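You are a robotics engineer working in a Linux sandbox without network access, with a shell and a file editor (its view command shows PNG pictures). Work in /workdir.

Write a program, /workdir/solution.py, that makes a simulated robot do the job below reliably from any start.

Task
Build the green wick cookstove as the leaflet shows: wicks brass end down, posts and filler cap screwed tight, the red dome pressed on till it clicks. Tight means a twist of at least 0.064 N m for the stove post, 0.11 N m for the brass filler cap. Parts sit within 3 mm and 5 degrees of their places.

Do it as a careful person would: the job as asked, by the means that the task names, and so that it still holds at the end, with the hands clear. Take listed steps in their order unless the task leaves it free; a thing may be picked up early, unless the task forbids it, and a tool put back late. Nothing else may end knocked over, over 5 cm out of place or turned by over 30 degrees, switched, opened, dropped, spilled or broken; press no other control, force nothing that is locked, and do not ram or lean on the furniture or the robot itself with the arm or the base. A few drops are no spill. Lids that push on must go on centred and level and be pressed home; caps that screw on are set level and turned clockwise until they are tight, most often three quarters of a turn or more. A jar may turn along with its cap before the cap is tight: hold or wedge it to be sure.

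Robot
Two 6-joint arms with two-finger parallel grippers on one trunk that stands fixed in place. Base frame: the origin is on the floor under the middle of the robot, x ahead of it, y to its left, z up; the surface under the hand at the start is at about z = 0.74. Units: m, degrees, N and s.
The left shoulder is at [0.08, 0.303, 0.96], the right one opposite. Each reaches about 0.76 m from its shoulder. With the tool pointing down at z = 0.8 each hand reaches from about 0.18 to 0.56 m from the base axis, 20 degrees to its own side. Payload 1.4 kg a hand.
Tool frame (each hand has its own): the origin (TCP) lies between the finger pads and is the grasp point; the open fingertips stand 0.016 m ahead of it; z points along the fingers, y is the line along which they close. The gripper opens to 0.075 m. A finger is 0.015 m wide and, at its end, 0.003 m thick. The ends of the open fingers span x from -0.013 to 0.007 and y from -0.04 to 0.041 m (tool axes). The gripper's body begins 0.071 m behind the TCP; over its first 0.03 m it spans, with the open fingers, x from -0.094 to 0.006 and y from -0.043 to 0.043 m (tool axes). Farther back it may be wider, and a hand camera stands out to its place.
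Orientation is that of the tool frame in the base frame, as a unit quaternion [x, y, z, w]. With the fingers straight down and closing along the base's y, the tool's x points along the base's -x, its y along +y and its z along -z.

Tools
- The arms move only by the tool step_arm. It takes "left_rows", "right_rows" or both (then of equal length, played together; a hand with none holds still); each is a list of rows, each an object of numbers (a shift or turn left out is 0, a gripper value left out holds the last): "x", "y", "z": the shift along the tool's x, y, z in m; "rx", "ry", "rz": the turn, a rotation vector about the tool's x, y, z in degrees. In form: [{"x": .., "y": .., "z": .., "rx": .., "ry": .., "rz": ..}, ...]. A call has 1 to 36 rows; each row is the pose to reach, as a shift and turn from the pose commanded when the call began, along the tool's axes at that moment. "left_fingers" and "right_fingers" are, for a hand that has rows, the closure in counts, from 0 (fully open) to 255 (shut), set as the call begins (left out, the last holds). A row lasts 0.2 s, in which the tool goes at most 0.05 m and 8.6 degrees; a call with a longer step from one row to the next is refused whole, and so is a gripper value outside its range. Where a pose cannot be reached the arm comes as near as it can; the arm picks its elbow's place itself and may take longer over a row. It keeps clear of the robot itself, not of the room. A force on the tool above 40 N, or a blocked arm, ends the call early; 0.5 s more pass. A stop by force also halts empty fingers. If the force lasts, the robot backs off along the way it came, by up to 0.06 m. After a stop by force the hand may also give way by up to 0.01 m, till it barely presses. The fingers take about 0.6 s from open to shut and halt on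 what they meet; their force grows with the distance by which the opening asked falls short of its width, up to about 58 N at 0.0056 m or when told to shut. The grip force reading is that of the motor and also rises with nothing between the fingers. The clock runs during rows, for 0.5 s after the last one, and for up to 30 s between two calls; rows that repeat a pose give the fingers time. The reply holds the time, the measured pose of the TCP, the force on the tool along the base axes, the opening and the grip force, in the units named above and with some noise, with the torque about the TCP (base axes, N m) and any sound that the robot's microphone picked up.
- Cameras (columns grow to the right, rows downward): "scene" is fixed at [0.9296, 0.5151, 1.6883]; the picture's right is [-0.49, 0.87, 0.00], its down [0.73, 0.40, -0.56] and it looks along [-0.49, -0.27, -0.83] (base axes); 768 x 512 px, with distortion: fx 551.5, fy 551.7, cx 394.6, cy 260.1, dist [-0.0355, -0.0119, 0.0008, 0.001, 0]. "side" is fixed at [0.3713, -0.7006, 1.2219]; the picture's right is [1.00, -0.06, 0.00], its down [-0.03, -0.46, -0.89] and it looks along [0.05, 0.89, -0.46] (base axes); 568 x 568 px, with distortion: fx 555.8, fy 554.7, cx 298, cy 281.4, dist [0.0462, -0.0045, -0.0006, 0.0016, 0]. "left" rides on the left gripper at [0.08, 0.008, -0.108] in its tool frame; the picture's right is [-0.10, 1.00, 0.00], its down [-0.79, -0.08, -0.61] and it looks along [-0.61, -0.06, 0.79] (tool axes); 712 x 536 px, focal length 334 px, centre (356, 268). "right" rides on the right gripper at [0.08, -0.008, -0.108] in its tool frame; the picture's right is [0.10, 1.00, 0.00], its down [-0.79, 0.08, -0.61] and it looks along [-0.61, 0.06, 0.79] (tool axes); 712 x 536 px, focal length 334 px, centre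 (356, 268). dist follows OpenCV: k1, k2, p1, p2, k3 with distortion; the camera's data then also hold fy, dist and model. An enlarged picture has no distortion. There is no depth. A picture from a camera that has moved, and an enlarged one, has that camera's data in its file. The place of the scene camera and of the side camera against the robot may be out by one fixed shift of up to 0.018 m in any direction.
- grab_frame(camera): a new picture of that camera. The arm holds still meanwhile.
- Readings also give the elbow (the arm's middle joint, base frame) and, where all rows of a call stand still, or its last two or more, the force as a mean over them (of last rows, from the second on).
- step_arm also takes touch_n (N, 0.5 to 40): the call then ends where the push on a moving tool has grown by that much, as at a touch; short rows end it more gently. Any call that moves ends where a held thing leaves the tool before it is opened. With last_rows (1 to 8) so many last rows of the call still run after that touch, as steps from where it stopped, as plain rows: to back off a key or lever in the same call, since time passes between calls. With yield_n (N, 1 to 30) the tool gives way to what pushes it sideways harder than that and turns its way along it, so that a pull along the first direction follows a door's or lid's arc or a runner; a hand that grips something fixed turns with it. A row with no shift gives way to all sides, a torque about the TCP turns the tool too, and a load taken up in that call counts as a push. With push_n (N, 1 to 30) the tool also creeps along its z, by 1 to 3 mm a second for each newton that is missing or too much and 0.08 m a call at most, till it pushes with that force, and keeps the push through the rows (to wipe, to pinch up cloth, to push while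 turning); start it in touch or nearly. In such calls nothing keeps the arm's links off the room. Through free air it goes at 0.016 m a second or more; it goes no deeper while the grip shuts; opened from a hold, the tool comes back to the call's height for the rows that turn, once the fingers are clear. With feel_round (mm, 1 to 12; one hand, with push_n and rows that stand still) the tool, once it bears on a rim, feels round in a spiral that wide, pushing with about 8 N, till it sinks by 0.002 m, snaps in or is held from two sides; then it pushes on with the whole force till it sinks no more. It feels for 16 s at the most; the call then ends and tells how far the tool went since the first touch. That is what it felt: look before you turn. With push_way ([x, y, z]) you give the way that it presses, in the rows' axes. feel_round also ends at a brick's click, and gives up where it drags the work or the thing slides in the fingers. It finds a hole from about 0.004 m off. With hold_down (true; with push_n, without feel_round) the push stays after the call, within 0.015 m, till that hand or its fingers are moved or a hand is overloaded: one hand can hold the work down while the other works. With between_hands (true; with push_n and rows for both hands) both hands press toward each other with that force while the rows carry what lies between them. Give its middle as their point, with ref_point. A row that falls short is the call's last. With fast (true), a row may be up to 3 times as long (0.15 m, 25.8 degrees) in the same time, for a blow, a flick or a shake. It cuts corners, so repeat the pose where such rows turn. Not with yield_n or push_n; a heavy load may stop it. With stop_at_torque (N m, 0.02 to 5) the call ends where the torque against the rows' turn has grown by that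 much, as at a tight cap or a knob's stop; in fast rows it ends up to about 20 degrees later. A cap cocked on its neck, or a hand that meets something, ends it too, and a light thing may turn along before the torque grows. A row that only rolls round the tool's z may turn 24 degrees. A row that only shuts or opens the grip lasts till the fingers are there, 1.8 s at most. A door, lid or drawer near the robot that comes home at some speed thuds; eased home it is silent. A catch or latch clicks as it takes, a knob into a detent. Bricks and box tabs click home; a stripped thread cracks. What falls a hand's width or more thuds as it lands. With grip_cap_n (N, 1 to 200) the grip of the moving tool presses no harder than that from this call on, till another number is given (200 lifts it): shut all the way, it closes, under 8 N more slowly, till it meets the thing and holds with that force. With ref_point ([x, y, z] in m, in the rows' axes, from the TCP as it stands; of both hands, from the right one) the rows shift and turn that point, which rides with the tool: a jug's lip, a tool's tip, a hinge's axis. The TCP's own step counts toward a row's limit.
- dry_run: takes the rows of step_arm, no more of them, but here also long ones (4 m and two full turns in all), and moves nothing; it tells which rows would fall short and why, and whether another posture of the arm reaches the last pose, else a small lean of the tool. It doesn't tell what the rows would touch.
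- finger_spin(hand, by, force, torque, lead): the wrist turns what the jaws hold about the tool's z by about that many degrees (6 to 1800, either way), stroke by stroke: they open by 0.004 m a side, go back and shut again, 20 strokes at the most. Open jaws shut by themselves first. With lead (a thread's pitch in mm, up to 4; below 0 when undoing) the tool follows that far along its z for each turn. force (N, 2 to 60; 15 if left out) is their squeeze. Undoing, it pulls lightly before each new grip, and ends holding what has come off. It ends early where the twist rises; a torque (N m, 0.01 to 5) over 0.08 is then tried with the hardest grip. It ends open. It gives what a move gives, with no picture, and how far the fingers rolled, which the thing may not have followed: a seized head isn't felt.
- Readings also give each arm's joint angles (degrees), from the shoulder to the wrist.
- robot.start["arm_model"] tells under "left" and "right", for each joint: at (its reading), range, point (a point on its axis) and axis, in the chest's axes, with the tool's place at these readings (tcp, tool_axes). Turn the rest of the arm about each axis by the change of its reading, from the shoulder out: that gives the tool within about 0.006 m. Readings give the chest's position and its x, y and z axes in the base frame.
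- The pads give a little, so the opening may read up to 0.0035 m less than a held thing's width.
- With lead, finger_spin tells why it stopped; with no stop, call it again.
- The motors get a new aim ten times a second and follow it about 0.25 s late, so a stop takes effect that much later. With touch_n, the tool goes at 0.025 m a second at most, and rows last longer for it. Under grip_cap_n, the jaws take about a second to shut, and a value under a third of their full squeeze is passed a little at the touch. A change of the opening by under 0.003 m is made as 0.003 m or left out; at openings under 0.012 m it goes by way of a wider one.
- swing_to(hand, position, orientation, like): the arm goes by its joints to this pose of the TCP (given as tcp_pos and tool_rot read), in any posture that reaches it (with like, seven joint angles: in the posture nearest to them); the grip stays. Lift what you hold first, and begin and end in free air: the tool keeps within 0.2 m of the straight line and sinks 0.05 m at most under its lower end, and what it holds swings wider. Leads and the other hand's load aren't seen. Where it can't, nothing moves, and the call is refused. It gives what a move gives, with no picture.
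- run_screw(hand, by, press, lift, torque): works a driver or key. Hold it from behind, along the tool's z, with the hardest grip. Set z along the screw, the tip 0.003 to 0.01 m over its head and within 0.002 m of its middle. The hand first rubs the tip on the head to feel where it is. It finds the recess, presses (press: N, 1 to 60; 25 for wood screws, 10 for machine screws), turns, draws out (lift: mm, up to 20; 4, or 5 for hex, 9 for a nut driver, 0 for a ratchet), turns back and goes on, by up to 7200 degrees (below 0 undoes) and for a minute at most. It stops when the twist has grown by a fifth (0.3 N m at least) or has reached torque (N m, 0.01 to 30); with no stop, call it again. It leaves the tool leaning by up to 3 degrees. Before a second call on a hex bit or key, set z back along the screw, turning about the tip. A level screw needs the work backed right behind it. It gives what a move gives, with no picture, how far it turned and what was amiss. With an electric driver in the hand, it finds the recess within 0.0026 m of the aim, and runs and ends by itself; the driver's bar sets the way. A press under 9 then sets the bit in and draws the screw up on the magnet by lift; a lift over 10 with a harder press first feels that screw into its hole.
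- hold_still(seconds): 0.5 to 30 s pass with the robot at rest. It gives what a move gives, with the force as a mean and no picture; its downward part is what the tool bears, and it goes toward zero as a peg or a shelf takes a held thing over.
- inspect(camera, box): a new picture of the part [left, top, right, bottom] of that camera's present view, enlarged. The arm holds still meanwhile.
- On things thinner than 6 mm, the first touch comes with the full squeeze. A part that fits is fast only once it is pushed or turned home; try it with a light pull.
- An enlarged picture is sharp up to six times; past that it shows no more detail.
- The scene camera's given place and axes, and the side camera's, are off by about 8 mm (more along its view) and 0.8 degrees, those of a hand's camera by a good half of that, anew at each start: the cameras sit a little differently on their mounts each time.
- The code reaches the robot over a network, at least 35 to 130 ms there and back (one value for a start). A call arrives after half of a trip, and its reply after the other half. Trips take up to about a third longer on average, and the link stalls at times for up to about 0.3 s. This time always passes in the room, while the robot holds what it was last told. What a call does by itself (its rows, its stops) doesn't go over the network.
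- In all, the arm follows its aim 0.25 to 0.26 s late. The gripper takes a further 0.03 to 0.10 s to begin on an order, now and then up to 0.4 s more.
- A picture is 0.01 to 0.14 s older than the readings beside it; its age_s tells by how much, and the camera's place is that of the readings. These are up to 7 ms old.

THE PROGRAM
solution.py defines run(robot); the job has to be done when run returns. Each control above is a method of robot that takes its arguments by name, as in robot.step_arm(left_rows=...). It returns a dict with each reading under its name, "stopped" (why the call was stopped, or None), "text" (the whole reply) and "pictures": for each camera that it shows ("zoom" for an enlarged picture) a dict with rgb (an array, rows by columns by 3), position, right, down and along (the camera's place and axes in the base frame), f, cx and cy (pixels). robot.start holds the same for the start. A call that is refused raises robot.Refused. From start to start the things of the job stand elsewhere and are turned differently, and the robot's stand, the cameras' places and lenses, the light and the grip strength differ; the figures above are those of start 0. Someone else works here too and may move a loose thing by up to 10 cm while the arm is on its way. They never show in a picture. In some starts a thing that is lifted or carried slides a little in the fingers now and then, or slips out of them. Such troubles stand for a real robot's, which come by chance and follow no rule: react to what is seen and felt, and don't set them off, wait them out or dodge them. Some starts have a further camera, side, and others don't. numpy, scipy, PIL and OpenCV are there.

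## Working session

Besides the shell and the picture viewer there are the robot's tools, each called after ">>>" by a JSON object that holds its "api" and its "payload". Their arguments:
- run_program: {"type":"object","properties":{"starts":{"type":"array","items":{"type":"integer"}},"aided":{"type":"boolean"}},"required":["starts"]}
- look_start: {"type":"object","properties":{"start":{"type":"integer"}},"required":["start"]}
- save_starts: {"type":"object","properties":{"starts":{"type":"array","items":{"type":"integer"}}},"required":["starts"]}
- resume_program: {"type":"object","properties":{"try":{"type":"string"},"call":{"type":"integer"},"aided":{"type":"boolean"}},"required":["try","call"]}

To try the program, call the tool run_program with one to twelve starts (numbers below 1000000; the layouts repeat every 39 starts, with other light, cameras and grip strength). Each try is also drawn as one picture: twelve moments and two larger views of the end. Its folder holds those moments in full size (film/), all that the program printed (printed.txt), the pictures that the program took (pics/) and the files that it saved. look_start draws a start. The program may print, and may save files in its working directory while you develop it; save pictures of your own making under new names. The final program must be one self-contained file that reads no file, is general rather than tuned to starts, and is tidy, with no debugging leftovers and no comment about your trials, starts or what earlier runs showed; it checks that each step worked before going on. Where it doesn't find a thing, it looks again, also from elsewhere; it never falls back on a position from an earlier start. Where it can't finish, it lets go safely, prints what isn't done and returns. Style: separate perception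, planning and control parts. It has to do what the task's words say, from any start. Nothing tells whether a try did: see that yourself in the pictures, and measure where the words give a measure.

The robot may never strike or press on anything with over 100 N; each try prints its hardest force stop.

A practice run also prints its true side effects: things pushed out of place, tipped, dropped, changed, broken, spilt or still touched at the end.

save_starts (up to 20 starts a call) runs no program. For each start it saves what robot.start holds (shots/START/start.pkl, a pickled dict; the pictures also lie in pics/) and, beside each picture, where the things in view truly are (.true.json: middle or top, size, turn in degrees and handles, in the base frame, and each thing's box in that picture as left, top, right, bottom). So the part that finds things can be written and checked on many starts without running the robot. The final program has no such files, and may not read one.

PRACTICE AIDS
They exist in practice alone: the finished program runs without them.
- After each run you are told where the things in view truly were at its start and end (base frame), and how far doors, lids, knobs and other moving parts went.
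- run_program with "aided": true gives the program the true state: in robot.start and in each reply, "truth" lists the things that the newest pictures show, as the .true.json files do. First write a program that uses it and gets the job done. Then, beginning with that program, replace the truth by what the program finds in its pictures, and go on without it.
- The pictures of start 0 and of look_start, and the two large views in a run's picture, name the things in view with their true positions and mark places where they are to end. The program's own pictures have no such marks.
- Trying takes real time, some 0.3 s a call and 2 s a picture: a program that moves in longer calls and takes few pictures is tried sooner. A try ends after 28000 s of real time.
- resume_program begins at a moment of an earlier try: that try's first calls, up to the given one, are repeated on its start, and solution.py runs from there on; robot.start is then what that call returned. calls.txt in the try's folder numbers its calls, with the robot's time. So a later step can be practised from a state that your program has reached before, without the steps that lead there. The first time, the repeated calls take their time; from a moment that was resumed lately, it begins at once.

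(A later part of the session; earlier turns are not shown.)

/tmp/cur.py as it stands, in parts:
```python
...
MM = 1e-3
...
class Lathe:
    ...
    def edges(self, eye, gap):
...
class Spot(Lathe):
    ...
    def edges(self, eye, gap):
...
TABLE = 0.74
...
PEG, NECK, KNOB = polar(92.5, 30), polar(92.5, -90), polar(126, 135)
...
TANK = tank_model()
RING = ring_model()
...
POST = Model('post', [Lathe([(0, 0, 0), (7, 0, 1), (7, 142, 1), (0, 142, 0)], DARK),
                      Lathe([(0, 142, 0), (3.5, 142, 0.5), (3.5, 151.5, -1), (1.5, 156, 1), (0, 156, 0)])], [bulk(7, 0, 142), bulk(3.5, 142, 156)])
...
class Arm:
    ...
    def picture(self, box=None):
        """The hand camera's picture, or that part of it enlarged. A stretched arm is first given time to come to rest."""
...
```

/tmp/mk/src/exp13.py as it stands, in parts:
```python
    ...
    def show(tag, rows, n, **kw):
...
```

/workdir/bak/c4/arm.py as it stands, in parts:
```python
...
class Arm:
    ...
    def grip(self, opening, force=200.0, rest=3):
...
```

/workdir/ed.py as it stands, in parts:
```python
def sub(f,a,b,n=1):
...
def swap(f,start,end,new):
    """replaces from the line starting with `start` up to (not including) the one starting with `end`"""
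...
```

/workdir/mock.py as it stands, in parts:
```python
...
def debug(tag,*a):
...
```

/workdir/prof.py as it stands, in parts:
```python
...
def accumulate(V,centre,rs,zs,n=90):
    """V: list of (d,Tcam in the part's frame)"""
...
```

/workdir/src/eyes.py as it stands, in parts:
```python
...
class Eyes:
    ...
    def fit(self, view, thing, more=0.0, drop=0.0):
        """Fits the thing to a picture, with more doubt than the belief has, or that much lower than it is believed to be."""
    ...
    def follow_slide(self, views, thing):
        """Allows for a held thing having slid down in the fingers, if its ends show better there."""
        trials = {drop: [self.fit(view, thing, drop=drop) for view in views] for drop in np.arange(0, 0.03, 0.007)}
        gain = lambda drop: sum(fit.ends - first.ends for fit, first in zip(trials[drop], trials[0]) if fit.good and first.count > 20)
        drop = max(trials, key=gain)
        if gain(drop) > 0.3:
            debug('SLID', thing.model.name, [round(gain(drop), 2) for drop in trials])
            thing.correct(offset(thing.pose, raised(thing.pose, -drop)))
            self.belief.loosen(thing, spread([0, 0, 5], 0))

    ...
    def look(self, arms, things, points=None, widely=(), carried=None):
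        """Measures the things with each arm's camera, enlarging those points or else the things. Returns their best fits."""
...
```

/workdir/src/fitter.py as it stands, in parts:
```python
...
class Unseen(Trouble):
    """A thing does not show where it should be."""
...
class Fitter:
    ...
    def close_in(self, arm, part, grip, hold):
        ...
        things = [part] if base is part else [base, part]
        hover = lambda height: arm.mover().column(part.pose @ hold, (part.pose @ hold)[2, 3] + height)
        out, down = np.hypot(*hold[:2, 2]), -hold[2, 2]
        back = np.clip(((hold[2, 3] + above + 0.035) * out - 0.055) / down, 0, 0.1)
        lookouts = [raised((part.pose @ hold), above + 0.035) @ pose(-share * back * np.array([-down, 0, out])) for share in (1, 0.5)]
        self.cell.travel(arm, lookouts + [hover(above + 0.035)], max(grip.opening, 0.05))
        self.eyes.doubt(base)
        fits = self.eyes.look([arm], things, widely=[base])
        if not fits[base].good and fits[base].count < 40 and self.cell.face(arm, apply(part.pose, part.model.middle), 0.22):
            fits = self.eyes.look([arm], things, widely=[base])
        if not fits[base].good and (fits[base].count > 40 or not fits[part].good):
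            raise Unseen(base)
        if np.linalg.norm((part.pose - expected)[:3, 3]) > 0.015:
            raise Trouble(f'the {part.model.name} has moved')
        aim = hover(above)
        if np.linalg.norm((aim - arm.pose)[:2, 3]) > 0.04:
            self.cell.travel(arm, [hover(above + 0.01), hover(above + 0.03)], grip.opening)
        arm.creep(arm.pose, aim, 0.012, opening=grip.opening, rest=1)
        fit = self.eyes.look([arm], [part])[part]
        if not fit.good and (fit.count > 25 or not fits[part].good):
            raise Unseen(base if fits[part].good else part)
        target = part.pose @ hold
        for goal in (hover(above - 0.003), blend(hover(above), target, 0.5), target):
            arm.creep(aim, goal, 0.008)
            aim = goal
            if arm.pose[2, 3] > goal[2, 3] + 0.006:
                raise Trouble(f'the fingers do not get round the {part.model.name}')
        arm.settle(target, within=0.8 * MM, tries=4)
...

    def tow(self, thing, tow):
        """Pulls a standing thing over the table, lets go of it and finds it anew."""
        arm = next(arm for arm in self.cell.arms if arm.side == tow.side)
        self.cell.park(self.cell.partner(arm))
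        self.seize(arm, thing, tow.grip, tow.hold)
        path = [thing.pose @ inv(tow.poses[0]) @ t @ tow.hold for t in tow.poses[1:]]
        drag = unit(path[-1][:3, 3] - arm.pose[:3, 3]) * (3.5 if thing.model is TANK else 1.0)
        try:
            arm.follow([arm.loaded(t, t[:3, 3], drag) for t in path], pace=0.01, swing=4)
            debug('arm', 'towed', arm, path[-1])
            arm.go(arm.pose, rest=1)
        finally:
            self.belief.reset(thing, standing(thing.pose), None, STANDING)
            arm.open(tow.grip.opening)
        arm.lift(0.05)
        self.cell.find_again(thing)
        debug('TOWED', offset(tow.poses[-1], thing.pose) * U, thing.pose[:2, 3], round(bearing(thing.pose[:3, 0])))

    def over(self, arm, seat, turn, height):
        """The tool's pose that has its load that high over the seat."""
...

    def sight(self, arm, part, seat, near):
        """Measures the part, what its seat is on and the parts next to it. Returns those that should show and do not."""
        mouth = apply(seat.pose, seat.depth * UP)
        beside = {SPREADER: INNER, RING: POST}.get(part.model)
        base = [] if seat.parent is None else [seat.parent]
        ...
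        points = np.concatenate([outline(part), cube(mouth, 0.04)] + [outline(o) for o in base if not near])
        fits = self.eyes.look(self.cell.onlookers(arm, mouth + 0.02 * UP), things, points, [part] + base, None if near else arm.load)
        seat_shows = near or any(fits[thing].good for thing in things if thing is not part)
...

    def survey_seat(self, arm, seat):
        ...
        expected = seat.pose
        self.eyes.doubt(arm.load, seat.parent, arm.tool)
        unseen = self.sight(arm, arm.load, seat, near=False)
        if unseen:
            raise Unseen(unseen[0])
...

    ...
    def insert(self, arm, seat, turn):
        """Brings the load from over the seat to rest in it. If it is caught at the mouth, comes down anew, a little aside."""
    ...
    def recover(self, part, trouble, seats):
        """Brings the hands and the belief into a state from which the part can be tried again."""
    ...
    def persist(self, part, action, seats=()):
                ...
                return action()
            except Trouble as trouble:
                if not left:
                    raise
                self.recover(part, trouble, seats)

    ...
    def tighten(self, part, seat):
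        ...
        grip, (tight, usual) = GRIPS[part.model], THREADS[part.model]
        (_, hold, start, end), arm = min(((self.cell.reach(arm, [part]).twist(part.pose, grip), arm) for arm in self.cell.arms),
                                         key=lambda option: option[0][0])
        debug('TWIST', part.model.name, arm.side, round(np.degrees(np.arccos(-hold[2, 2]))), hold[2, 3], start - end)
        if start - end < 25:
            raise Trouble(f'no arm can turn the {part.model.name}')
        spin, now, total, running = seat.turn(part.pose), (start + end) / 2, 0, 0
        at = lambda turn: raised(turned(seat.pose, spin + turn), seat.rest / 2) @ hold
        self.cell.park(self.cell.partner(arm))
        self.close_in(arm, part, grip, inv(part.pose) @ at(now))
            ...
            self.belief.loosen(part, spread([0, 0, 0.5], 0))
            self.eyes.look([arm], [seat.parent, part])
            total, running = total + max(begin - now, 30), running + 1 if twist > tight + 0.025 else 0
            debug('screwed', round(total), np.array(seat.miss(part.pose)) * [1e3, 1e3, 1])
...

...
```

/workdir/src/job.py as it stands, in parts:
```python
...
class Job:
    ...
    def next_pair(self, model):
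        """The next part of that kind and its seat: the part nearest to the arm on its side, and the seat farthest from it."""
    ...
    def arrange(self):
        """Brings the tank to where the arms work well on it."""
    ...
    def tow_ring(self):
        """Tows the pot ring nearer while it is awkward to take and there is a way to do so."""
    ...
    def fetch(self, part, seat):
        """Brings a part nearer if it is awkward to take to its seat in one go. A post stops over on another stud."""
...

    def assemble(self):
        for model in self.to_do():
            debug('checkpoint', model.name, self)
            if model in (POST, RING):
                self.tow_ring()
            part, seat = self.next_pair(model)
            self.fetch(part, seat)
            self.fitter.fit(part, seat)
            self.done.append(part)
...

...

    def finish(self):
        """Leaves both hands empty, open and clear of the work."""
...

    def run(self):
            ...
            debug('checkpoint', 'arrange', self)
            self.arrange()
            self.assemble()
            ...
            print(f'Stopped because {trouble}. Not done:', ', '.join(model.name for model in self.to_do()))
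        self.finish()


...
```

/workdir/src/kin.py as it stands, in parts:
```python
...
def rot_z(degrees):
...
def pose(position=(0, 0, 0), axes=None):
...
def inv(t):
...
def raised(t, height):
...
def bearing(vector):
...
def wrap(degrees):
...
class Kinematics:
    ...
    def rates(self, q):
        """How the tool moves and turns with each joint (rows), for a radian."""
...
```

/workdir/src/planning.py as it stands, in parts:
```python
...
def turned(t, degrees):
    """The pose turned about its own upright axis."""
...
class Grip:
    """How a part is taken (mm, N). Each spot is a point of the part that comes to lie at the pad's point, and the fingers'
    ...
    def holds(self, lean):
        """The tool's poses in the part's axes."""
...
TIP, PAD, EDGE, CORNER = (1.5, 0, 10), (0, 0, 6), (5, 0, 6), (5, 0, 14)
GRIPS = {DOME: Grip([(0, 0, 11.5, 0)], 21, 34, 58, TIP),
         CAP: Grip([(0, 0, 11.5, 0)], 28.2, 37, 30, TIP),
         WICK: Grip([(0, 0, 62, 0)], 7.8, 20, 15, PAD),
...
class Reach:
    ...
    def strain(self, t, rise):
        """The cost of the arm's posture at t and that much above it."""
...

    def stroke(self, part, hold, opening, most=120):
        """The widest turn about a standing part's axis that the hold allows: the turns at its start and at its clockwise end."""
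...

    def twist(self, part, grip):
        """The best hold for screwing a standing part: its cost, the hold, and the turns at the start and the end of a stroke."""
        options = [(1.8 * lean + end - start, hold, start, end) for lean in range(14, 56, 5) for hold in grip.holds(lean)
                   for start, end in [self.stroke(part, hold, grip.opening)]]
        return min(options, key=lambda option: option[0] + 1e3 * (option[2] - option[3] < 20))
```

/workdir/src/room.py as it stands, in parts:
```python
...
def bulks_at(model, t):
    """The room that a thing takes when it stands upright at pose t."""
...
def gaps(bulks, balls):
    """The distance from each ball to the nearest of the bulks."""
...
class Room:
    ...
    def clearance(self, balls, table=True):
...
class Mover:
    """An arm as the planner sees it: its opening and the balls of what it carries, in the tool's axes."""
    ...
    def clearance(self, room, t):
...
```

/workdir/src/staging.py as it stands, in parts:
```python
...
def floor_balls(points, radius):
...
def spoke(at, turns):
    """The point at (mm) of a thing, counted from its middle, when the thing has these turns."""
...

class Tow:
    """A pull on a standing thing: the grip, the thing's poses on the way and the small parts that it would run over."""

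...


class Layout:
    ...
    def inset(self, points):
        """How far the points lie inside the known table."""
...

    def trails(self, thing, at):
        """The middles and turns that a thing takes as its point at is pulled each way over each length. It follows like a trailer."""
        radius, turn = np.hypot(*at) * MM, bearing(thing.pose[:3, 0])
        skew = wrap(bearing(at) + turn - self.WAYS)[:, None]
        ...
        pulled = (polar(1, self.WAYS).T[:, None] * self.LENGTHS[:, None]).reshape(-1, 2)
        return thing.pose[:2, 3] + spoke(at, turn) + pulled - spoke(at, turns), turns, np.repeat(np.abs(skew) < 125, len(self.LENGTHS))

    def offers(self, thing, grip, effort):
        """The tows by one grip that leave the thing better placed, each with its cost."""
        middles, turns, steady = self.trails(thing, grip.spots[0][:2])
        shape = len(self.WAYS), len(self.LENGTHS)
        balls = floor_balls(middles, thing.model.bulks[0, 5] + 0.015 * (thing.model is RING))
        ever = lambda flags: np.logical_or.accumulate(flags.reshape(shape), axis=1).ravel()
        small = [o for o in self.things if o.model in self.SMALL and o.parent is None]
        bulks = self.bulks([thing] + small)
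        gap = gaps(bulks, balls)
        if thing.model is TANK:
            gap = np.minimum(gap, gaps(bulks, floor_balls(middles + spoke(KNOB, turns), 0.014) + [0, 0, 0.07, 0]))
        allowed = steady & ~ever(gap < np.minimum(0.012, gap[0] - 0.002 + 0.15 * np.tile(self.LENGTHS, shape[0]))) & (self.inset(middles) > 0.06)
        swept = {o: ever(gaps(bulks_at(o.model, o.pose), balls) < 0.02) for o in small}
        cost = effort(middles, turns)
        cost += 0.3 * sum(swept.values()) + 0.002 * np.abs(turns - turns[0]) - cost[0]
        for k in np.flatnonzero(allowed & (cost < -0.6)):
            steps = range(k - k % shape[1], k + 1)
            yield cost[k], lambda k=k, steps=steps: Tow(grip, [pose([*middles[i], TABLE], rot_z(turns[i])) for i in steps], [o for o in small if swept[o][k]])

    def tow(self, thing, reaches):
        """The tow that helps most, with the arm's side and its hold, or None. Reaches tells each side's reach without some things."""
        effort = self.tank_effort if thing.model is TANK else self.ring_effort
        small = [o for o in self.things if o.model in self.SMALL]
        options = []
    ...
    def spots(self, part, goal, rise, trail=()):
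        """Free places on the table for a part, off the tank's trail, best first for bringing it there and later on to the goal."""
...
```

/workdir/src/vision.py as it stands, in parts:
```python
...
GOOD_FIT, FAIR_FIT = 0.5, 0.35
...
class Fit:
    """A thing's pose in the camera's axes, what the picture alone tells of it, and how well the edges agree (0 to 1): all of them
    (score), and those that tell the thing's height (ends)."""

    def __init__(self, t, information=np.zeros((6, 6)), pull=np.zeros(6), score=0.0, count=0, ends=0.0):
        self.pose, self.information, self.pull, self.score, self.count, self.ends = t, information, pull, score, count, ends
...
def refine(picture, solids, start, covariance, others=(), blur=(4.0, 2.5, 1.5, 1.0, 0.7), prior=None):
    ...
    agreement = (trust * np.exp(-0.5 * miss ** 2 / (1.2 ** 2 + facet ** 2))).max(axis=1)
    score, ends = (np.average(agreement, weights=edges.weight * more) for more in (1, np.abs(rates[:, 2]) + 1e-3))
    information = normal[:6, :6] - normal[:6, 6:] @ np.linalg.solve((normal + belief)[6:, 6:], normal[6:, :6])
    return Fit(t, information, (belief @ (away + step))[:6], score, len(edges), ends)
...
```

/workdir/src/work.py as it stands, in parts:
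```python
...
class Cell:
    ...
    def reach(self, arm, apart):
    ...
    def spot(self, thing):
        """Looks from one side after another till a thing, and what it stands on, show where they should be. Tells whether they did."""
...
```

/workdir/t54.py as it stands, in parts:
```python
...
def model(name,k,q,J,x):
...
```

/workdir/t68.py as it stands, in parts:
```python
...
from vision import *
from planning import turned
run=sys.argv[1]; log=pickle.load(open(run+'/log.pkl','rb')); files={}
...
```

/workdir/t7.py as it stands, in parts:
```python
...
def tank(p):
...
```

View /workdir/v/m.png

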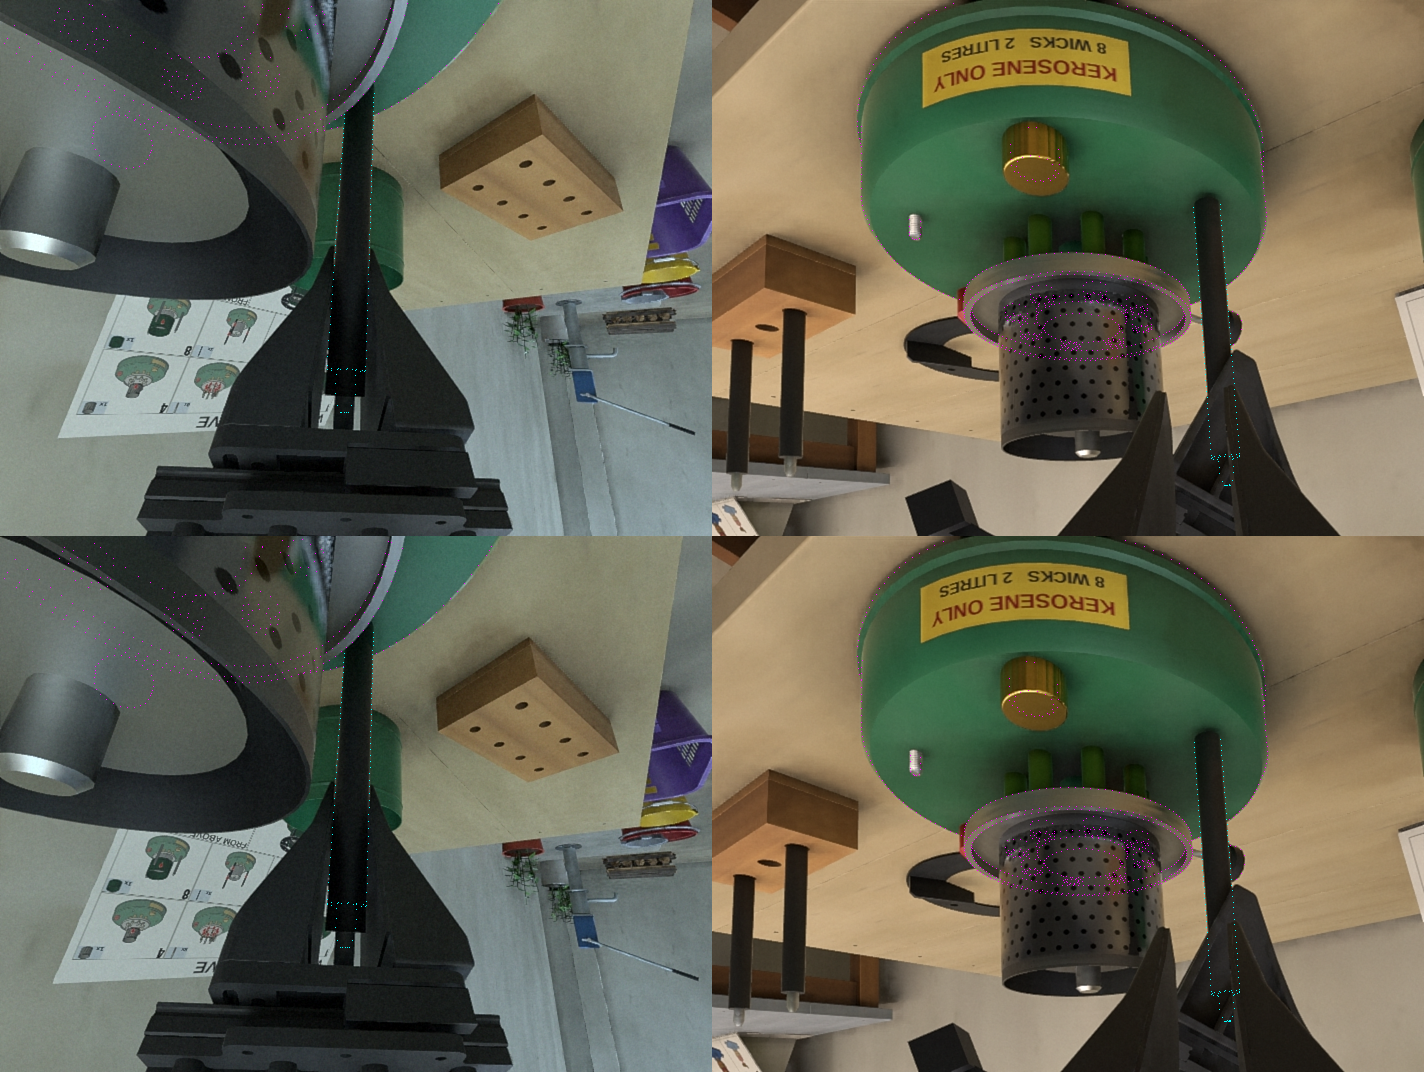

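```bash
cd /workdir && cat ed.py && cat > /tmp/e1.py <<'E'
import sys; sys.path.insert(0,'/workdir')
from ed import *
# ends need evidence
sub('vision','''    score, ends = (np.average(agreement, weights=edges.weight * more) for more in (1, np.abs(rates[:, 2]) + 1e-3))
''','''    level = edges.weight * np.abs(rates[:, 2]) * edges.point[:, 2] / picture.f
    score, ends = np.average(agreement, weights=edges.weight), np.average(agreement, weights=level) if level.sum() > 1 else np.nan
''')
sub('vision','''(score), and those that tell the thing's height (ends)."""''','''(score), and those that tell the thing's height (ends), if any show."""''')
sub('vision','count=0, ends=0.0','count=0, ends=np.nan')
sub('eyes','''gain = lambda drop: sum(fit.ends - first.ends for fit, first in zip(trials[drop], trials[0]) if fit.good and first.count > 20)''',
 '''gain = lambda drop: np.nansum([fit.ends - first.ends for fit, first in zip(trials[drop], trials[0]) if fit.good and first.count > 20])''')
sub('eyes','[round(gain(drop), 2) for drop in trials]','np.array([gain(drop) for drop in trials])')
sub('fitter','def sight(self, arm, part, seat, near):','def sight(self, arm, part, seat, near, carried=None):')
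sub('fitter','[part] + base, None if near else arm.load)','[part] + base, carried)')
sub('fitter','''        unseen = self.sight(arm, arm.load, seat, near=False)
        if unseen:''','''        unseen = self.sight(arm, arm.load, seat, near=False, carried=arm.load)
        if unseen:''')
# close_in
swap('fitter','''        if not fits[base].good and fits[base].count < 40''','''        if np.linalg.norm((part.pose - expected)''','''        in_view = fits[base].good or fits[base].count < 40 and fits[part].good
        if not (in_view or self.cell.spot(part)):
            raise Unseen(base)
''')
sub('fitter','''        if np.linalg.norm((aim - arm.pose)[:2, 3]) > 0.04:''','''        if not in_view or np.linalg.norm((aim - arm.pose)[:2, 3]) > 0.04:''')
sub('fitter','''        if not fit.good and (fit.count > 25 or not fits[part].good):''','''        if in_view and not fit.good and (fit.count > 25 or not fits[part].good):''')
# ring skew
sub('staging','''    def trails(self, thing, at):
        """The middles and turns that a thing takes as its point at is pulled each way over each length. It follows like a trailer."""
        radius, turn = np.hypot(*at) * MM, bearing(thing.pose[:3, 0])''','''    def trails(self, start, at):
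        """The middles and turns that a thing takes as its point at is pulled each way over each length. It follows like a trailer."""
        radius, turn = np.hypot(*at) * MM, bearing(start[:3, 0])''')
sub('staging','return thing.pose[:2, 3] + spoke(at, turn)','return start[:2, 3] + spoke(at, turn)')
swap('staging','''    def offers(self''','''    def tow(self''','''    def offers(self, thing, grip, effort):
        """The tows by one grip that leave the thing better placed, each with its cost."""
        swing = swing_in(grip) if thing.model is RING else np.eye(4)
        middles, turns, steady = self.trails(thing.pose @ swing, grip.spots[0][:2])
        now = thing.pose[None, :2, 3], np.array([bearing(thing.pose[:3, 0])])
        shape = len(self.WAYS), len(self.LENGTHS)
        ever = lambda flags: np.logical_or.accumulate(flags.reshape(shape), axis=1).ravel()
        small = [o for o in self.things if o.model in self.SMALL and o.parent is None]
        bulks, radius = self.bulks([thing] + small), thing.model.bulks[0, 5] + 0.015 * (thing.model is RING)

        def gap(middles, turns):
            knob = gaps(bulks, floor_balls(middles + spoke(KNOB, turns), 0.014) + [0, 0, 0.07, 0]) if thing.model is TANK else 1.0
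            return np.minimum(gaps(bulks, floor_balls(middles, radius)), knob)

        least = np.minimum(0.012, gap(*now) - 0.002 + 0.15 * np.tile(self.LENGTHS, shape[0]))
        allowed = steady & ~ever(gap(middles, turns) < least) & (self.inset(middles) > 0.06)
        swept = {o: ever(gaps(bulks_at(o.model, o.pose), floor_balls(middles, radius)) < 0.02) for o in small}
        cost = effort(middles, turns) - effort(*now) + 0.3 * sum(swept.values()) + 0.002 * np.abs(wrap(turns - now[1]))
        poses = lambda k: [pose([*middles[i], TABLE], rot_z(turns[i])) @ inv(swing) for i in range(k - k % shape[1], k + 1)]
        for k in np.flatnonzero(allowed & (cost < -0.6)):
            yield cost[k], lambda k=k: Tow(grip, poses(k), [o for o in small if swept[o][k]])

''')
sub('staging','''class Tow:
    """A pull on a standing thing: the grip, the thing's poses on the way and the small parts that it would run over."""''','''def swing_in(grip):
    """How the ring moves, in its own axes, when the fingers shut askew on a fin and turn it their way."""
    x, y, _, heading = grip.spots[0]
    about = pose([x * MM, y * MM, 0])
    return turned(about, wrap(2 * (heading - bearing((x, y)))) / 2) @ inv(about)


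class Tow:
    """A pull on a standing thing: the grip, the poses of the thing as first held and the small parts that it would run over."""''')
sub('fitter','for t in tow.poses[1:]]','for t in tow.poses]')
# strokes
swap('planning','''    def stroke(self''','''    def twist(self''','''    def stroke(self, part, hold, opening, gap, most=120):
        """The widest turn about a standing part's axis that keeps that gap to all else: the turns at its start and its clockwise end."""
        mover = Mover(self.tool, opening)
        turns = np.arange(-120, 121, 5) + wrap(bearing(part[:3, 3] - self.kin.base) + 90 - bearing((part @ hold)[:3, 1]))
        free = [self.strain(t, 0.005) < 5 and mover.clearance(self.room, raised(t, 0.004)) > gap and mover.clearance(self.room, t) > 0
                for turn in turns for t in [turned(part, turn) @ hold]]
        runs = [list(run) for ok, run in itertools.groupby(range(len(turns)), free.__getitem__) if ok]
        run = turns[max(runs, key=len)] if runs else turns[:1]
        spare = max(0, run[-1] - run[0] - most) / 2
        return run[-1] - spare, run[0] + spare

''')
swap('planning','''        options = [(1.8 * lean + end - start''','''XXEND''','''        options = [(1.5 * lean + end - start - 25e3 * gap, hold, start, end) for lean in range(14, 56, 5) for hold in grip.holds(lean)
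                   for gap in (3.5 * MM, 5.5 * MM) for start, end in [self.stroke(part, hold, grip.opening, gap)]]
        return min(options, key=lambda option: option[0] + 1e3 * (option[2] - option[3] < 25))
''') if False else None
sub('planning','''        options = [(1.8 * lean + end - start, hold, start, end) for lean in range(14, 56, 5) for hold in grip.holds(lean)
                   for start, end in [self.stroke(part, hold, grip.opening)]]
        return min(options, key=lambda option: option[0] + 1e3 * (option[2] - option[3] < 20))''','''        options = [(1.5 * lean + end - start + risk + 1e3 * (start - end < 25), hold, start, end) for lean in range(14, 56, 5)
                   for hold in grip.holds(lean) for gap, risk in ((5.5 * MM, 0), (3.5 * MM, 70))
                   for start, end in [self.stroke(part, hold, grip.opening, gap)]]
        return min(options, key=lambda option: option[0])''')
sub('planning',"CAP: Grip([(0, 0, 11.5, 0)], 28.2, 37, 30, TIP)","CAP: Grip([(0, 0, 11.5, 0)], 28.2, 36, 30, TIP)")
sub('fitter','''        (_, hold, start, end), arm = min(((self.cell.reach(arm, [part]).twist(part.pose, grip), arm) for arm in self.cell.arms),
                                         key=lambda option: option[0][0])
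        debug('TWIST', part.model.name, arm.side, round(np.degrees(np.arccos(-hold[2, 2]))), hold[2, 3], start - end)''','''        halfway = lambda turn: raised(turned(seat.pose, turn), seat.rest / 2)
        (cost, hold, start, end), arm = min(((self.cell.reach(arm, [part]).twist(halfway(0), grip), arm) for arm in self.cell.arms),
                                         key=lambda option: option[0][0])
        debug('TWIST', part.model.name, arm.side, round(np.degrees(np.arccos(-hold[2, 2]))), round(hold[2, 3], 3), round(start - end), 'risky' * int(cost - 1.5 * np.degrees(np.arccos(-hold[2, 2])) + start - end > 30))''')
sub('fitter','''        spin, now, total, running = seat.turn(part.pose), (start + end) / 2, 0, 0
        at = lambda turn: raised(turned(seat.pose, spin + turn), seat.rest / 2) @ hold
''','''        now, total, running = (start + end) / 2, 0, 0
        at = lambda turn: halfway(turn) @ hold
''')
sub('fitter','''            self.eyes.look([arm], [seat.parent, part])
''','''            tank = self.eyes.look([arm], [seat.parent, part], widely=[seat.parent])[seat.parent]
            if tank.count > 100 and tank.score < FAIR_FIT - 0.05:
                raise Unseen(seat.parent)
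''')
E
python /tmp/e1.py; grep -h -B2 "screwed" runs/02[9]*/dev.txt runs/03[0-9]*43/dev.txt | grep "obs tank" | awk '{print $7,$8,$9}' | awk '{printf "%s/%s ", $2,$3}'; echo; grep -n "def wrap" -A2 src/kin.py; grep -n "def bearing" -A2 src/kin.py
```

```text
def sub(f,a,b,n=1):
    f='/workdir/src/'+f.replace('src/','').replace('.py','')+'.py'; s=open(f).read(); assert s.count(a)>=1,(f,a); open(f,'w').write(s.replace(a,b) if n==0 else s.replace(a,b,n))
def swap(f,start,end,new):
    """replaces from the line starting with `start` up to (not including) the one starting with `end`"""
    f='/workdir/src/'+f.replace('src/','').replace('.py','')+'.py'; s=open(f).read(); i=s.index(start); j=len(s) if end is None else s.index(end,i+len(start)); open(f,'w').write(s[:i]+new+s[j:])
0.69/n471 0.68/n429 0.69/n447 0.67/n437 0.67/n452 0.68/n444 0.67/n553 0.77/n113 0.76/n122 0.77/n125 0.74/n130 0.76/n117 0.78/n117 0.77/n118 0.76/n126 0.78/n120 0.77/n104 0.87/n72 0.65/n270 0.67/n267 0.64/n266 0.65/n266 0.65/n269 0.65/n268 0.66/n271 0.64/n268 0.66/n270 0.70/n323 0.65/n17 0.75/n9 0.81/n8 0.80/n9 0.82/n9 0.00/n0 0.00/n0 0.78/n8 0.78/n8 0.78/n89 0.67/n451 0.69/n448 0.70/n439 0.72/n454 0.70/n445 0.70/n436 0.71/n536 0.71/n464 0.72/n458 0.68/n463 0.71/n449 0.73/n461 0.71/n458 0.72/n493 0.74/n444 0.72/n312 0.71/n299 0.71/n301 0.72/n307 0.72/n303 0.73/n303 0.72/n305 0.72/n301 0.72/n302 0.75/n305 0.00/n0 0.00/n0 0.00/n0 0.00/n0 0.00/n0 0.00/n0 0.00/n0 0.00/n0 0.00/n0 0.90/n38 0.87/n98 0.84/n97 0.84/n99 0.85/n94 0.85/n97 0.86/n100 0.85/n100 0.89/n96 0.86/n103 0.77/n133 
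59:def wrap(degrees):
60-    return (degrees + 180.0) % 360.0 - 180.0
61-
55:def bearing(vector):
56-    return np.degrees(np.arctan2(vector[1], vector[0]))
57-
```

```bash
cd /workdir && cat > /tmp/e2.py <<'E'
import sys; sys.path.insert(0,'/workdir')
from ed import *
swap('fitter','''        in_view = fits[base].good or''','''        if np.linalg.norm((part.pose - expected)''','''        seen, spotted = fits[part].good, not fits[base].good and self.cell.spot(part)
        if not (fits[base].good or spotted or seen and fits[base].count < 40):
            raise Unseen(base)
''')
sub('fitter','if not in_view or np.linalg.norm((aim','if not fits[base].good or np.linalg.norm((aim')
sub('fitter','''        if in_view and not fit.good and (fit.count > 25 or not fits[part].good):
            raise Unseen(base if fits[part].good else part)''','''        if not fit.good and (fit.count > 25 if seen else not spotted):
            raise Unseen(base if seen else part)''')
sub('fitter','if tank.count > 100 and tank.score < FAIR_FIT - 0.05:','if not tank.good and tank.count > 40:')
sub('fitter','''            except Trouble as trouble:
                if not left:
                    raise
                self.recover(part, trouble, seats)''','''            except Trouble as trouble:
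                self.recover(part, trouble, seats)
                if not left:
                    raise''')
sub('job','''            if model in (POST, RING):
                self.tow_ring()
            part, seat = self.next_pair(model)
            self.fetch(part, seat)
''','''            if model in (POST, RING):
                self.if_possible(self.tow_ring)
            part, seat = self.next_pair(model)
            self.if_possible(self.fetch, part, seat)
''')
sub('job','''    def assemble(self):''','''    def if_possible(self, step, *arguments):
        """Does a step that only makes the job easier. If it fails, the job goes on without it."""
        try:
            step(*arguments)
        except Trouble:
            self.clear_hands()

    def assemble(self):''')
sub('job','def finish(self):','def clear_hands(self):')
sub('job','self.finish()','self.clear_hands()')
sub('job','            self.arrange()','            self.if_possible(self.arrange)')
E
python /tmp/e2.py; grep -n "finish\b" src/*.py mock.py t60.py | head; cat mockall.sh; cat src/exp0.py; cat mock.py
```

```text
export OMP_NUM_THREADS=1 OPENBLAS_NUM_THREADS=1
echo "$@" | tr ' ' '\n' | xargs -P2 -I{} sh -c 'python mock.py {} > /tmp/mk_{}.txt 2>&1'
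for i in "$@"; do sed 's/Not done.*//' /tmp/mk_$i.txt | tail -8; done
def run(robot):
    robot = Recorder(robot)
    try:
        test(robot)
    except Exception:
        _tb.print_exc(file=__import__('sys').stdout)
    finally:
        robot.save()


def test(robot):
    Job(robot).run()
# offline kinematic mock: python mock.py START... (perfect perception; prints plans, troubles, collisions)
import sys,os,time,pickle,importlib.util,numpy as np
from build import build
src=build(); S=type(sys)('sol'); sys.modules['sol']=S
OUT=[]; VERB='-v' in sys.argv
def debug(tag,*a):
    if tag in('PLAN','TWIST','TROUBLE','TOW','STAGE','TOWED','HANDOVER') or (tag=='travel' and a[2] is None):
        OUT.append((tag,)+a)
        if VERB: print(tag,*(a if tag!='travel' else (a[0].side,a[0].pose[:3,3],a[1][:3,3])),flush=True)
S.debug=debug; S.U=np.r_[[1e3]*3,[57.3]*3]
open('/tmp/mock_%d.py'%os.getpid(),'w').write(src)
exec(compile(src,'/tmp/mock_%d.py'%os.getpid(),'exec'),S.__dict__)
from sol import *
np.set_printoptions(precision=3,suppress=True,linewidth=200)
M={m.name:m for m in vars(S).values() if isinstance(m,Model)}
L=pickle.load(open('/workdir/v/layouts.pkl','rb'))
class Robot:
    Refused=KeyboardInterrupt
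    def __init__(s):
        s.K={k:Kinematics(k) for k in('left','right')}; s.cmd={'left':pose([.3,.34,1.03],tool_axes(0,0)),'right':pose([.274,-.0075,.98],tool_axes(0,0))}
        s.w={k:.075 for k in s.K}; s.now=dict(s.cmd); s.fz=0; s.tz=0; s.job=None; s.seat=None; s.turned={}; s.rows=s.calls=s.pics=0; s.worst=[]
        s.start=s.reply(); s.start['pictures']={k:s.pic(k) for k in s.K}
    def pic(s,k,box=None):
        t=s.now[k]@s.K[k].camera_mount(); f,cx,cy=334,356,268
        if box is not None: z=712/(box[2]-box[0]); f,cx,cy=f*z,(cx-box[0])*z,(cy-box[1])*z
        return dict(rgb=np.zeros((536,712,3),np.uint8),f=f,cx=cx,cy=cy,position=t[:3,3],right=t[:3,0],down=t[:3,1],along=t[:3,2])
    def reply(s,text='',stopped=None):
        r=dict(text=text,stopped=stopped)
        for k,K in s.K.items():
            q=K.inverse(s.now[k])[0]
            r.update({k+'_tcp_pos':s.now[k][:3,3],k+'_joint angles':[-K.sign*q[0],q[1],0,q[2],q[3],90+K.sign*q[4],K.sign*q[5]],k+'_grip_width':s.w[k],k+'_wrist_force':[0,0,s.fz],k+'_ft_torque':[0,0,s.tz]})
        return r
    def grab_frame(s,camera): s.pics+=1; return dict(pictures={camera:s.pic(camera)})
    def inspect(s,camera,box): s.pics+=1; return dict(pictures={'zoom':s.pic(camera,box)})
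    def step_arm(s,**o):
        k='left' if 'left_rows' in o else 'right'; K=s.K[k]; cell=s.job.cell; A=next(a for a in cell.arms if a.side==k); s.calls+=1; s.rows+=len(o[k+'_rows'])+2.5
        if k+'_fingers' in o: s.w[k]=A.grip.thickness if o[k+'_fingers']==255 else .075*(1-o[k+'_fingers']/255)
        c0=last=s.cmd[k]; text=''; stopped=None; s.fz=s.tz=0
        gripped=[] if A.grip is None else [min([t for t in cell.eyes.things if A.grip in [GRIPS.get(t.model)]+HITCHES.get(t.model,[])],key=lambda t:np.linalg.norm(outline(t)-A.pose[:3,3],axis=1).min())]
        room=cell.room(gripped); B=cell.partner(A); bb=arm_balls(B.kin,B.pose,s.w[B.side])[::3]
        assert 1<=len(o[k+'_rows'])<=36
        for w in o[k+'_rows']:
            t=nudge(c0,np.r_[[w['x'],w['y'],w['z']],np.radians([w['rx'],w['ry'],w['rz']])]); d=offset(last,t)
            assert np.linalg.norm(d[:3])<.05*(3 if o.get('fast') else 1) and np.degrees(np.linalg.norm(d[3:]))<8.6*(3 if o.get('fast') else 1),d
            q,sl=K.inverse(t)
            if sl<0 or np.any(q<K.LOW-2) or np.any(q>K.HIGH+2): text='out of reach'; OUT.append(('REACH',k,sl,q)); break
            last=t; ab=arm_balls(K,A.tool.at(q),s.w[k]); c=room.clearance(ab)
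            if c<-0.001: OUT.append(('HIT',k,round(c*1e3,1),t[:3,3])); S.debug('HIT',k,t)
            c=(np.linalg.norm(ab[::3,None,:3]-bb[:,:3],axis=2)-ab[::3,3:]-bb[:,3]).min()
            if c<0.01: OUT.append(('ARMS',k,round(c*1e3,1)))
        s.cmd[k]=s.now[k]=last
        if A.load is not None and s.seat is not None:
            aside,h,_=s.seat.miss(A.tool.at(K.inverse(last)[0])@A.load.local)
            if aside<.004 and h<s.seat.rest: s.fz=(s.seat.rest-h)*1000; s.now[k]=raised(last,s.seat.rest-h); text='snap' if s.fz>4.2 else ''
        if A.load is None and A.grip is not None and gripped[0].model in THREADS:
            p=gripped[0]; s.turned[p]=s.turned.get(p,0)-np.degrees(rotvec(last[:3,:3]@c0[:3,:3].T)[2])
            if s.turned[p]>THREADS[p.model][1]: s.tz=.3; p.local[2,3]=p.seat.local[2,3]
        return s.reply(text,stopped)
def survey(cell):
    l=L[cell.robot.n]; cell.tank=cell.eyes.add(TANK,l['tank'].copy(),STANDING)
    for m in cell.LOOSE: cell.enrol(m,l[m.name].copy())
    cell.surveyed=True
    for a in cell.arms[::-1]: cell.park(a)
def observe(eyes,views,thing,widely=False):
    n=max(len(visible_edges(v.picture,thing.model.solids,inv(v.camera)@thing.pose,eyes.screens(v,thing.model,thing.pose,[thing]))) for v in views)
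    return Fit(thing.pose,score=.8*(n>=15),count=n)
def hunt(cell,model,spots,apart=(),**o):
    for arm in sorted(cell.arms,key=lambda arm:(arm.load is not None,np.linalg.norm(spots[0]-arm.kin.base))):
        if cell.face(arm,spots[0],0.38,lean=20): break
    return standing(next(t for t in apart if t.model is model).pose)
place=Fitter.place
def placing(f,arm,seat):
    f.cell.robot.seat=seat
    try: return place(f,arm,seat)
    finally: f.cell.robot.seat=None
Arm.loaded=lambda a,t,p,f:a.as_read(raised(t,f[2]/1e4))
Eyes.follow_slide=lambda *a:None
Cell.survey=survey; Eyes.observe=observe; Cell.hunt=hunt; Fitter.place=placing
def start(i):
    r=Robot(); r.n=i%39; r.job=j=Job(r); OUT.clear()
    if i>=39:
        g=np.random.default_rng(i)
        for a in j.cell.arms:
            e=g.multivariate_normal(np.zeros(15),a.tool.covariance())*.8; e[6:12]=0; a.tool.correct(e)
    return j
def report(i,j,t0):
    r=j.cell.robot; t=j.cell.tank.pose; s=[]
    plans={}
    for o in OUT:
        if o[0]=='PLAN': plans[o[1]]=max(plans.get(o[1],0),o[4]) if o[1]=='wick' else (plans[o[1]]+'/' if o[1] in plans else '')+o[2][0].upper()+str(o[4])
    print('%2d'%i,'(%d)'%(i%39),'done',len(j.done),'tank %.0f %.0f %.0f in %.0f'%(t[0,3]*1e3,t[1,3]*1e3,bearing(t[:3,0]),j.layout.inset(t[None,:2,3])[0]*1e3),
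      'tow',''.join(o[1][0]+str(o[4]) for o in OUT if o[0]=='TOW'),'HANDOVER'*any(o[0]=='HANDOVER' for o in OUT),'stage',''.join(o[1].split()[-1][0] for o in OUT if o[0]=='STAGE'),
      'lean',' '.join('%s%s'%(k.split()[0][0] if 'sleeve' in k else k.split()[-1][:2],v) for k,v in plans.items()),
      'twist',' '.join('%d/%d'%(o[3],o[5]) for o in OUT if o[0]=='TWIST'),'calls %d pics %d %.0fs cpu %.0f'%(r.calls,r.pics,r.rows*.2,time.time()-t0),flush=True)
    bad=[o for o in OUT if o[0] in('TROUBLE','HIT','ARMS','REACH')]; seen={}
    for o in bad: seen.setdefault((o[0],str(o[1])),[]).append(o)
    for k,v in seen.items(): print('     ',len(v),'x',*min(v,key=lambda o:o[2] if len(o)>2 else 0),flush=True)
if __name__=='__main__':
    for i in [int(a) for a in sys.argv[1:] if a[0]!='-']:
        t0=time.time(); j=start(i)
        if '-a' in sys.argv: j.assemble=lambda:0
        j.run(); report(i,j,t0)
```

```bash
cd /workdir && sed -i "s|'twist',' '.join('%d/%d'%(o\[3\],o\[5\]) for|'twist',' '.join('%d/%d%s'%(o[3],o[5],'!'*bool(o[6])) for|" mock.py && sh mockall.sh 70 76
```

```text
70 (31) done 18 tank 524 159 -1 in 87 tow t31t27p51p35  stage sdspp lean spL16/L20 doR36/L24 caR32 wi24 iL36 oL72/L24 poR32/L20/R32/L32/R32 shL40 riL52 twist 14/60 14/120 34/70 14/120 calls 863 pics 289 1202s cpu 108
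76 (37) done 18 tank 442 61 -60 in 164 tow t27  stage c lean caL16/L24 doL20 wi20 iL16 spL16 oL24 poL20/L16/R16 shL28 riR20 twist 24/35 14/120 14/120 14/120 calls 733 pics 255 1035s cpu 51
```

```bash
cd /workdir && python build.py devrec exp0 && mkdir -p bak/src_1005 && cp src/*.py bak/src_1005/ && (export OMP_NUM_THREADS=1 OPENBLAS_NUM_THREADS=1; mkdir -p /tmp/mk && cp -r src build.py mock.py /tmp/mk/ && cd /tmp/mk && nohup nice -n 10 sh -c 'python mock.py $(seq 39 77) > /tmp/mk/all.txt 2>&1' >/dev/null 2>&1 &) ; cat build.py | head -40
```

```text
2526 solution.py
import sys,re,os
CORE=[n for n in 'head kin shapes parts vision belief finding room planning staging arm eyes work fitter job'.split() if os.path.exists(f'src/{n}.py')]
PARTS=dict(kin="Geometry",vision="Perception",room="Planning",arm="Control")
def build(extra=(),core=CORE,strip=False):
    imports=[]; body=[]; head=''
    for n in list(core)+list(extra):
        s=open(f'src/{n}.py').read()
        if n=='head': head=s; continue
        keep=[]
        for l in s.split('\n'):
            if re.match(r'from \w+ import \*',l): continue
            if re.match(r'(import |from \S+ import )',l):
                if l not in imports: imports.append(l)
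                continue
            keep.append(l)
        if not extra and strip: keep=[l for l in keep if not l.strip().startswith('debug(')]
        title=PARTS.get(n)
        body.append(('# %s %s\n\n'%(title,'-'*(117-len(title))) if title else '')+'\n'.join(keep).strip('\n'))
    imports.sort(key=lambda l:(l.startswith('from'),l))
    return head+'\n'.join(imports)+'\n\n\n'+'\n\n\n'.join(body)+'\n'
if __name__=='__main__':
    open('solution.py','w').write(build(sys.argv[1:],strip=True)); os.system('python -m py_compile solution.py && wc -l solution.py')
```

>>> {"api": "run_program", "payload": {"starts": [109,65]}}

```text
start 109: the program ran to its end; ended at 1397 s after 1074 calls; force stops 0; side effects: ks post2 on the floor; picture: runs/035_start109/film.png
truly, at the start (base frame, m): green stove tank middle [0.679, 0.152, 0.792], turned -11.0 degrees; stove wick middle [0.512, 0.444, 0.783], turned -101.0 degrees; stove wick middle [0.505, 0.408, 0.783], turned -101.0 degrees; stove wick middle [0.498, 0.373, 0.783], turned -101.0 degrees; stove wick middle [0.491, 0.338, 0.783], turned -101.0 degrees; stove wick middle [0.551, 0.436, 0.783], turned -101.0 degrees; stove wick middle [0.544, 0.401, 0.783], turned -101.0 degrees; stove wick middle [0.537, 0.365, 0.783], turned -101.0 degrees; stove wick middle [0.53, 0.33, 0.783], turned -101.0 degrees; inner burner sleeve middle [0.635, 0.523, 0.772], turned -4.0 degrees; outer burner sleeve middle [0.742, 0.589, 0.78], turned 82.0 degrees; green heat shield middle [0.681, 0.386, 0.787], turned 147.0 degrees; flame spreader middle [0.467, 0.191, 0.754], turned -14.0 degrees; black pot ring middle [0.745, -0.197, 0.752], turned 108.0 degrees; stove post middle [0.51, -0.141, 0.826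], turned -95.0 degrees; stove post middle [0.506, -0.185, 0.826], turned -95.0 degrees
truly, at the end (base frame, m): green stove tank middle [0.514, 0.14, 0.792], turned -23.0 degrees; stove wick middle [0.515, 0.176, 0.83], turned -141.0 degrees; stove wick middle [0.541, 0.166, 0.83], turned -111.0 degrees; stove wick middle [0.541, 0.113, 0.83], turned -134.0 degrees; stove wick middle [0.552, 0.14, 0.83], turned -114.0 degrees; stove wick middle [0.477, 0.14, 0.83], turned -130.0 degrees; stove wick middle [0.489, 0.166, 0.83], turned -153.0 degrees; stove wick middle [0.488, 0.114, 0.83], turned -118.0 degrees; stove wick middle [0.514, 0.103, 0.83], turned -134.0 degrees; inner burner sleeve middle [0.514, 0.14, 0.867], turned -47.0 degrees; outer burner sleeve middle [0.515, 0.139, 0.875], turned 34.0 degrees; green heat shield middle [0.681, 0.386, 0.787], turned 147.0 degrees; flame spreader middle [0.514, 0.14, 0.906], turned -17.0 degrees; black pot ring middle [0.688, -0.129, 0.752], turned 128.0 degrees; stove post middle [0.51, -0.141, 0.826], turned -95.0 degrees; stove post middle [0.355, 0.0, 0.007], turned -29.0 degrees
Stopped because the post is not to be seen. Not done: post, post, heat shield, pot ring

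start 65: the program ran to its end; ended at 1059 s after 873 calls; force stops 0; side effects: ks post3 on the floor; picture: runs/035_start65/film.png
truly, at the start (base frame, m): green stove tank middle [0.542, 0.201, 0.792], turned -88.0 degrees; stove wick middle [0.475, 0.478, 0.783], turned -114.0 degrees; stove wick middle [0.46, 0.445, 0.783], turned -114.0 degrees; stove wick middle [0.446, 0.412, 0.783], turned -114.0 degrees; stove wick middle [0.431, 0.379, 0.783], turned -114.0 degrees; stove wick middle [0.512, 0.461, 0.783], turned -114.0 degrees; stove wick middle [0.497, 0.428, 0.783], turned -114.0 degrees; stove wick middle [0.482, 0.396, 0.783], turned -114.0 degrees; stove wick middle [0.467, 0.363, 0.783], turned -114.0 degrees; inner burner sleeve middle [0.388, 0.584, 0.772], turned 174.0 degrees; outer burner sleeve middle [0.592, 0.628, 0.78], turned 71.0 degrees; green heat shield middle [0.654, 0.424, 0.787], turned -16.0 degrees; flame spreader middle [0.352, 0.213, 0.754], turned -100.0 degrees; black pot ring middle [0.648, -0.096, 0.752], turned 6.0 degrees; stove post middle [0.412, -0.071, 0.826], turned -109.0 degrees; stove post middle [0.397, -0.114, 0.826], turned -109.0 degrees
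truly, at the end (base frame, m): green stove tank middle [0.413, 0.107, 0.792], turned -42.0 degrees; stove wick middle [0.38, 0.091, 0.83], turned -161.0 degrees; stove wick middle [0.401, 0.073, 0.83], turned -153.0 degrees; stove wick middle [0.43, 0.074, 0.83], turned -162.0 degrees; stove wick middle [0.448, 0.095, 0.83], turned -142.0 degrees; stove wick middle [0.379, 0.12, 0.83], turned -152.0 degrees; stove wick middle [0.397, 0.14, 0.83], turned -142.0 degrees; stove wick middle [0.425, 0.142, 0.83], turned -163.0 degrees; stove wick middle [0.446, 0.123, 0.83], turned -123.0 degrees; inner burner sleeve middle [0.413, 0.108, 0.867], turned 113.0 degrees; outer burner sleeve middle [0.414, 0.107, 0.875], turned 14.0 degrees; green heat shield middle [0.654, 0.424, 0.787], turned -16.0 degrees; flame spreader middle [0.414, 0.109, 0.906], turned -102.0 degrees; black pot ring middle [0.587, -0.11, 0.752], turned 4.0 degrees; stove post middle [0.416, -0.079, 0.826], turned -87.0 degrees; stove post middle [0.398, -0.116, 0.826], turned -109.0 degrees
Stopped because the post is not to be seen. Not done: post, post, post, heat shield, pot ring
```

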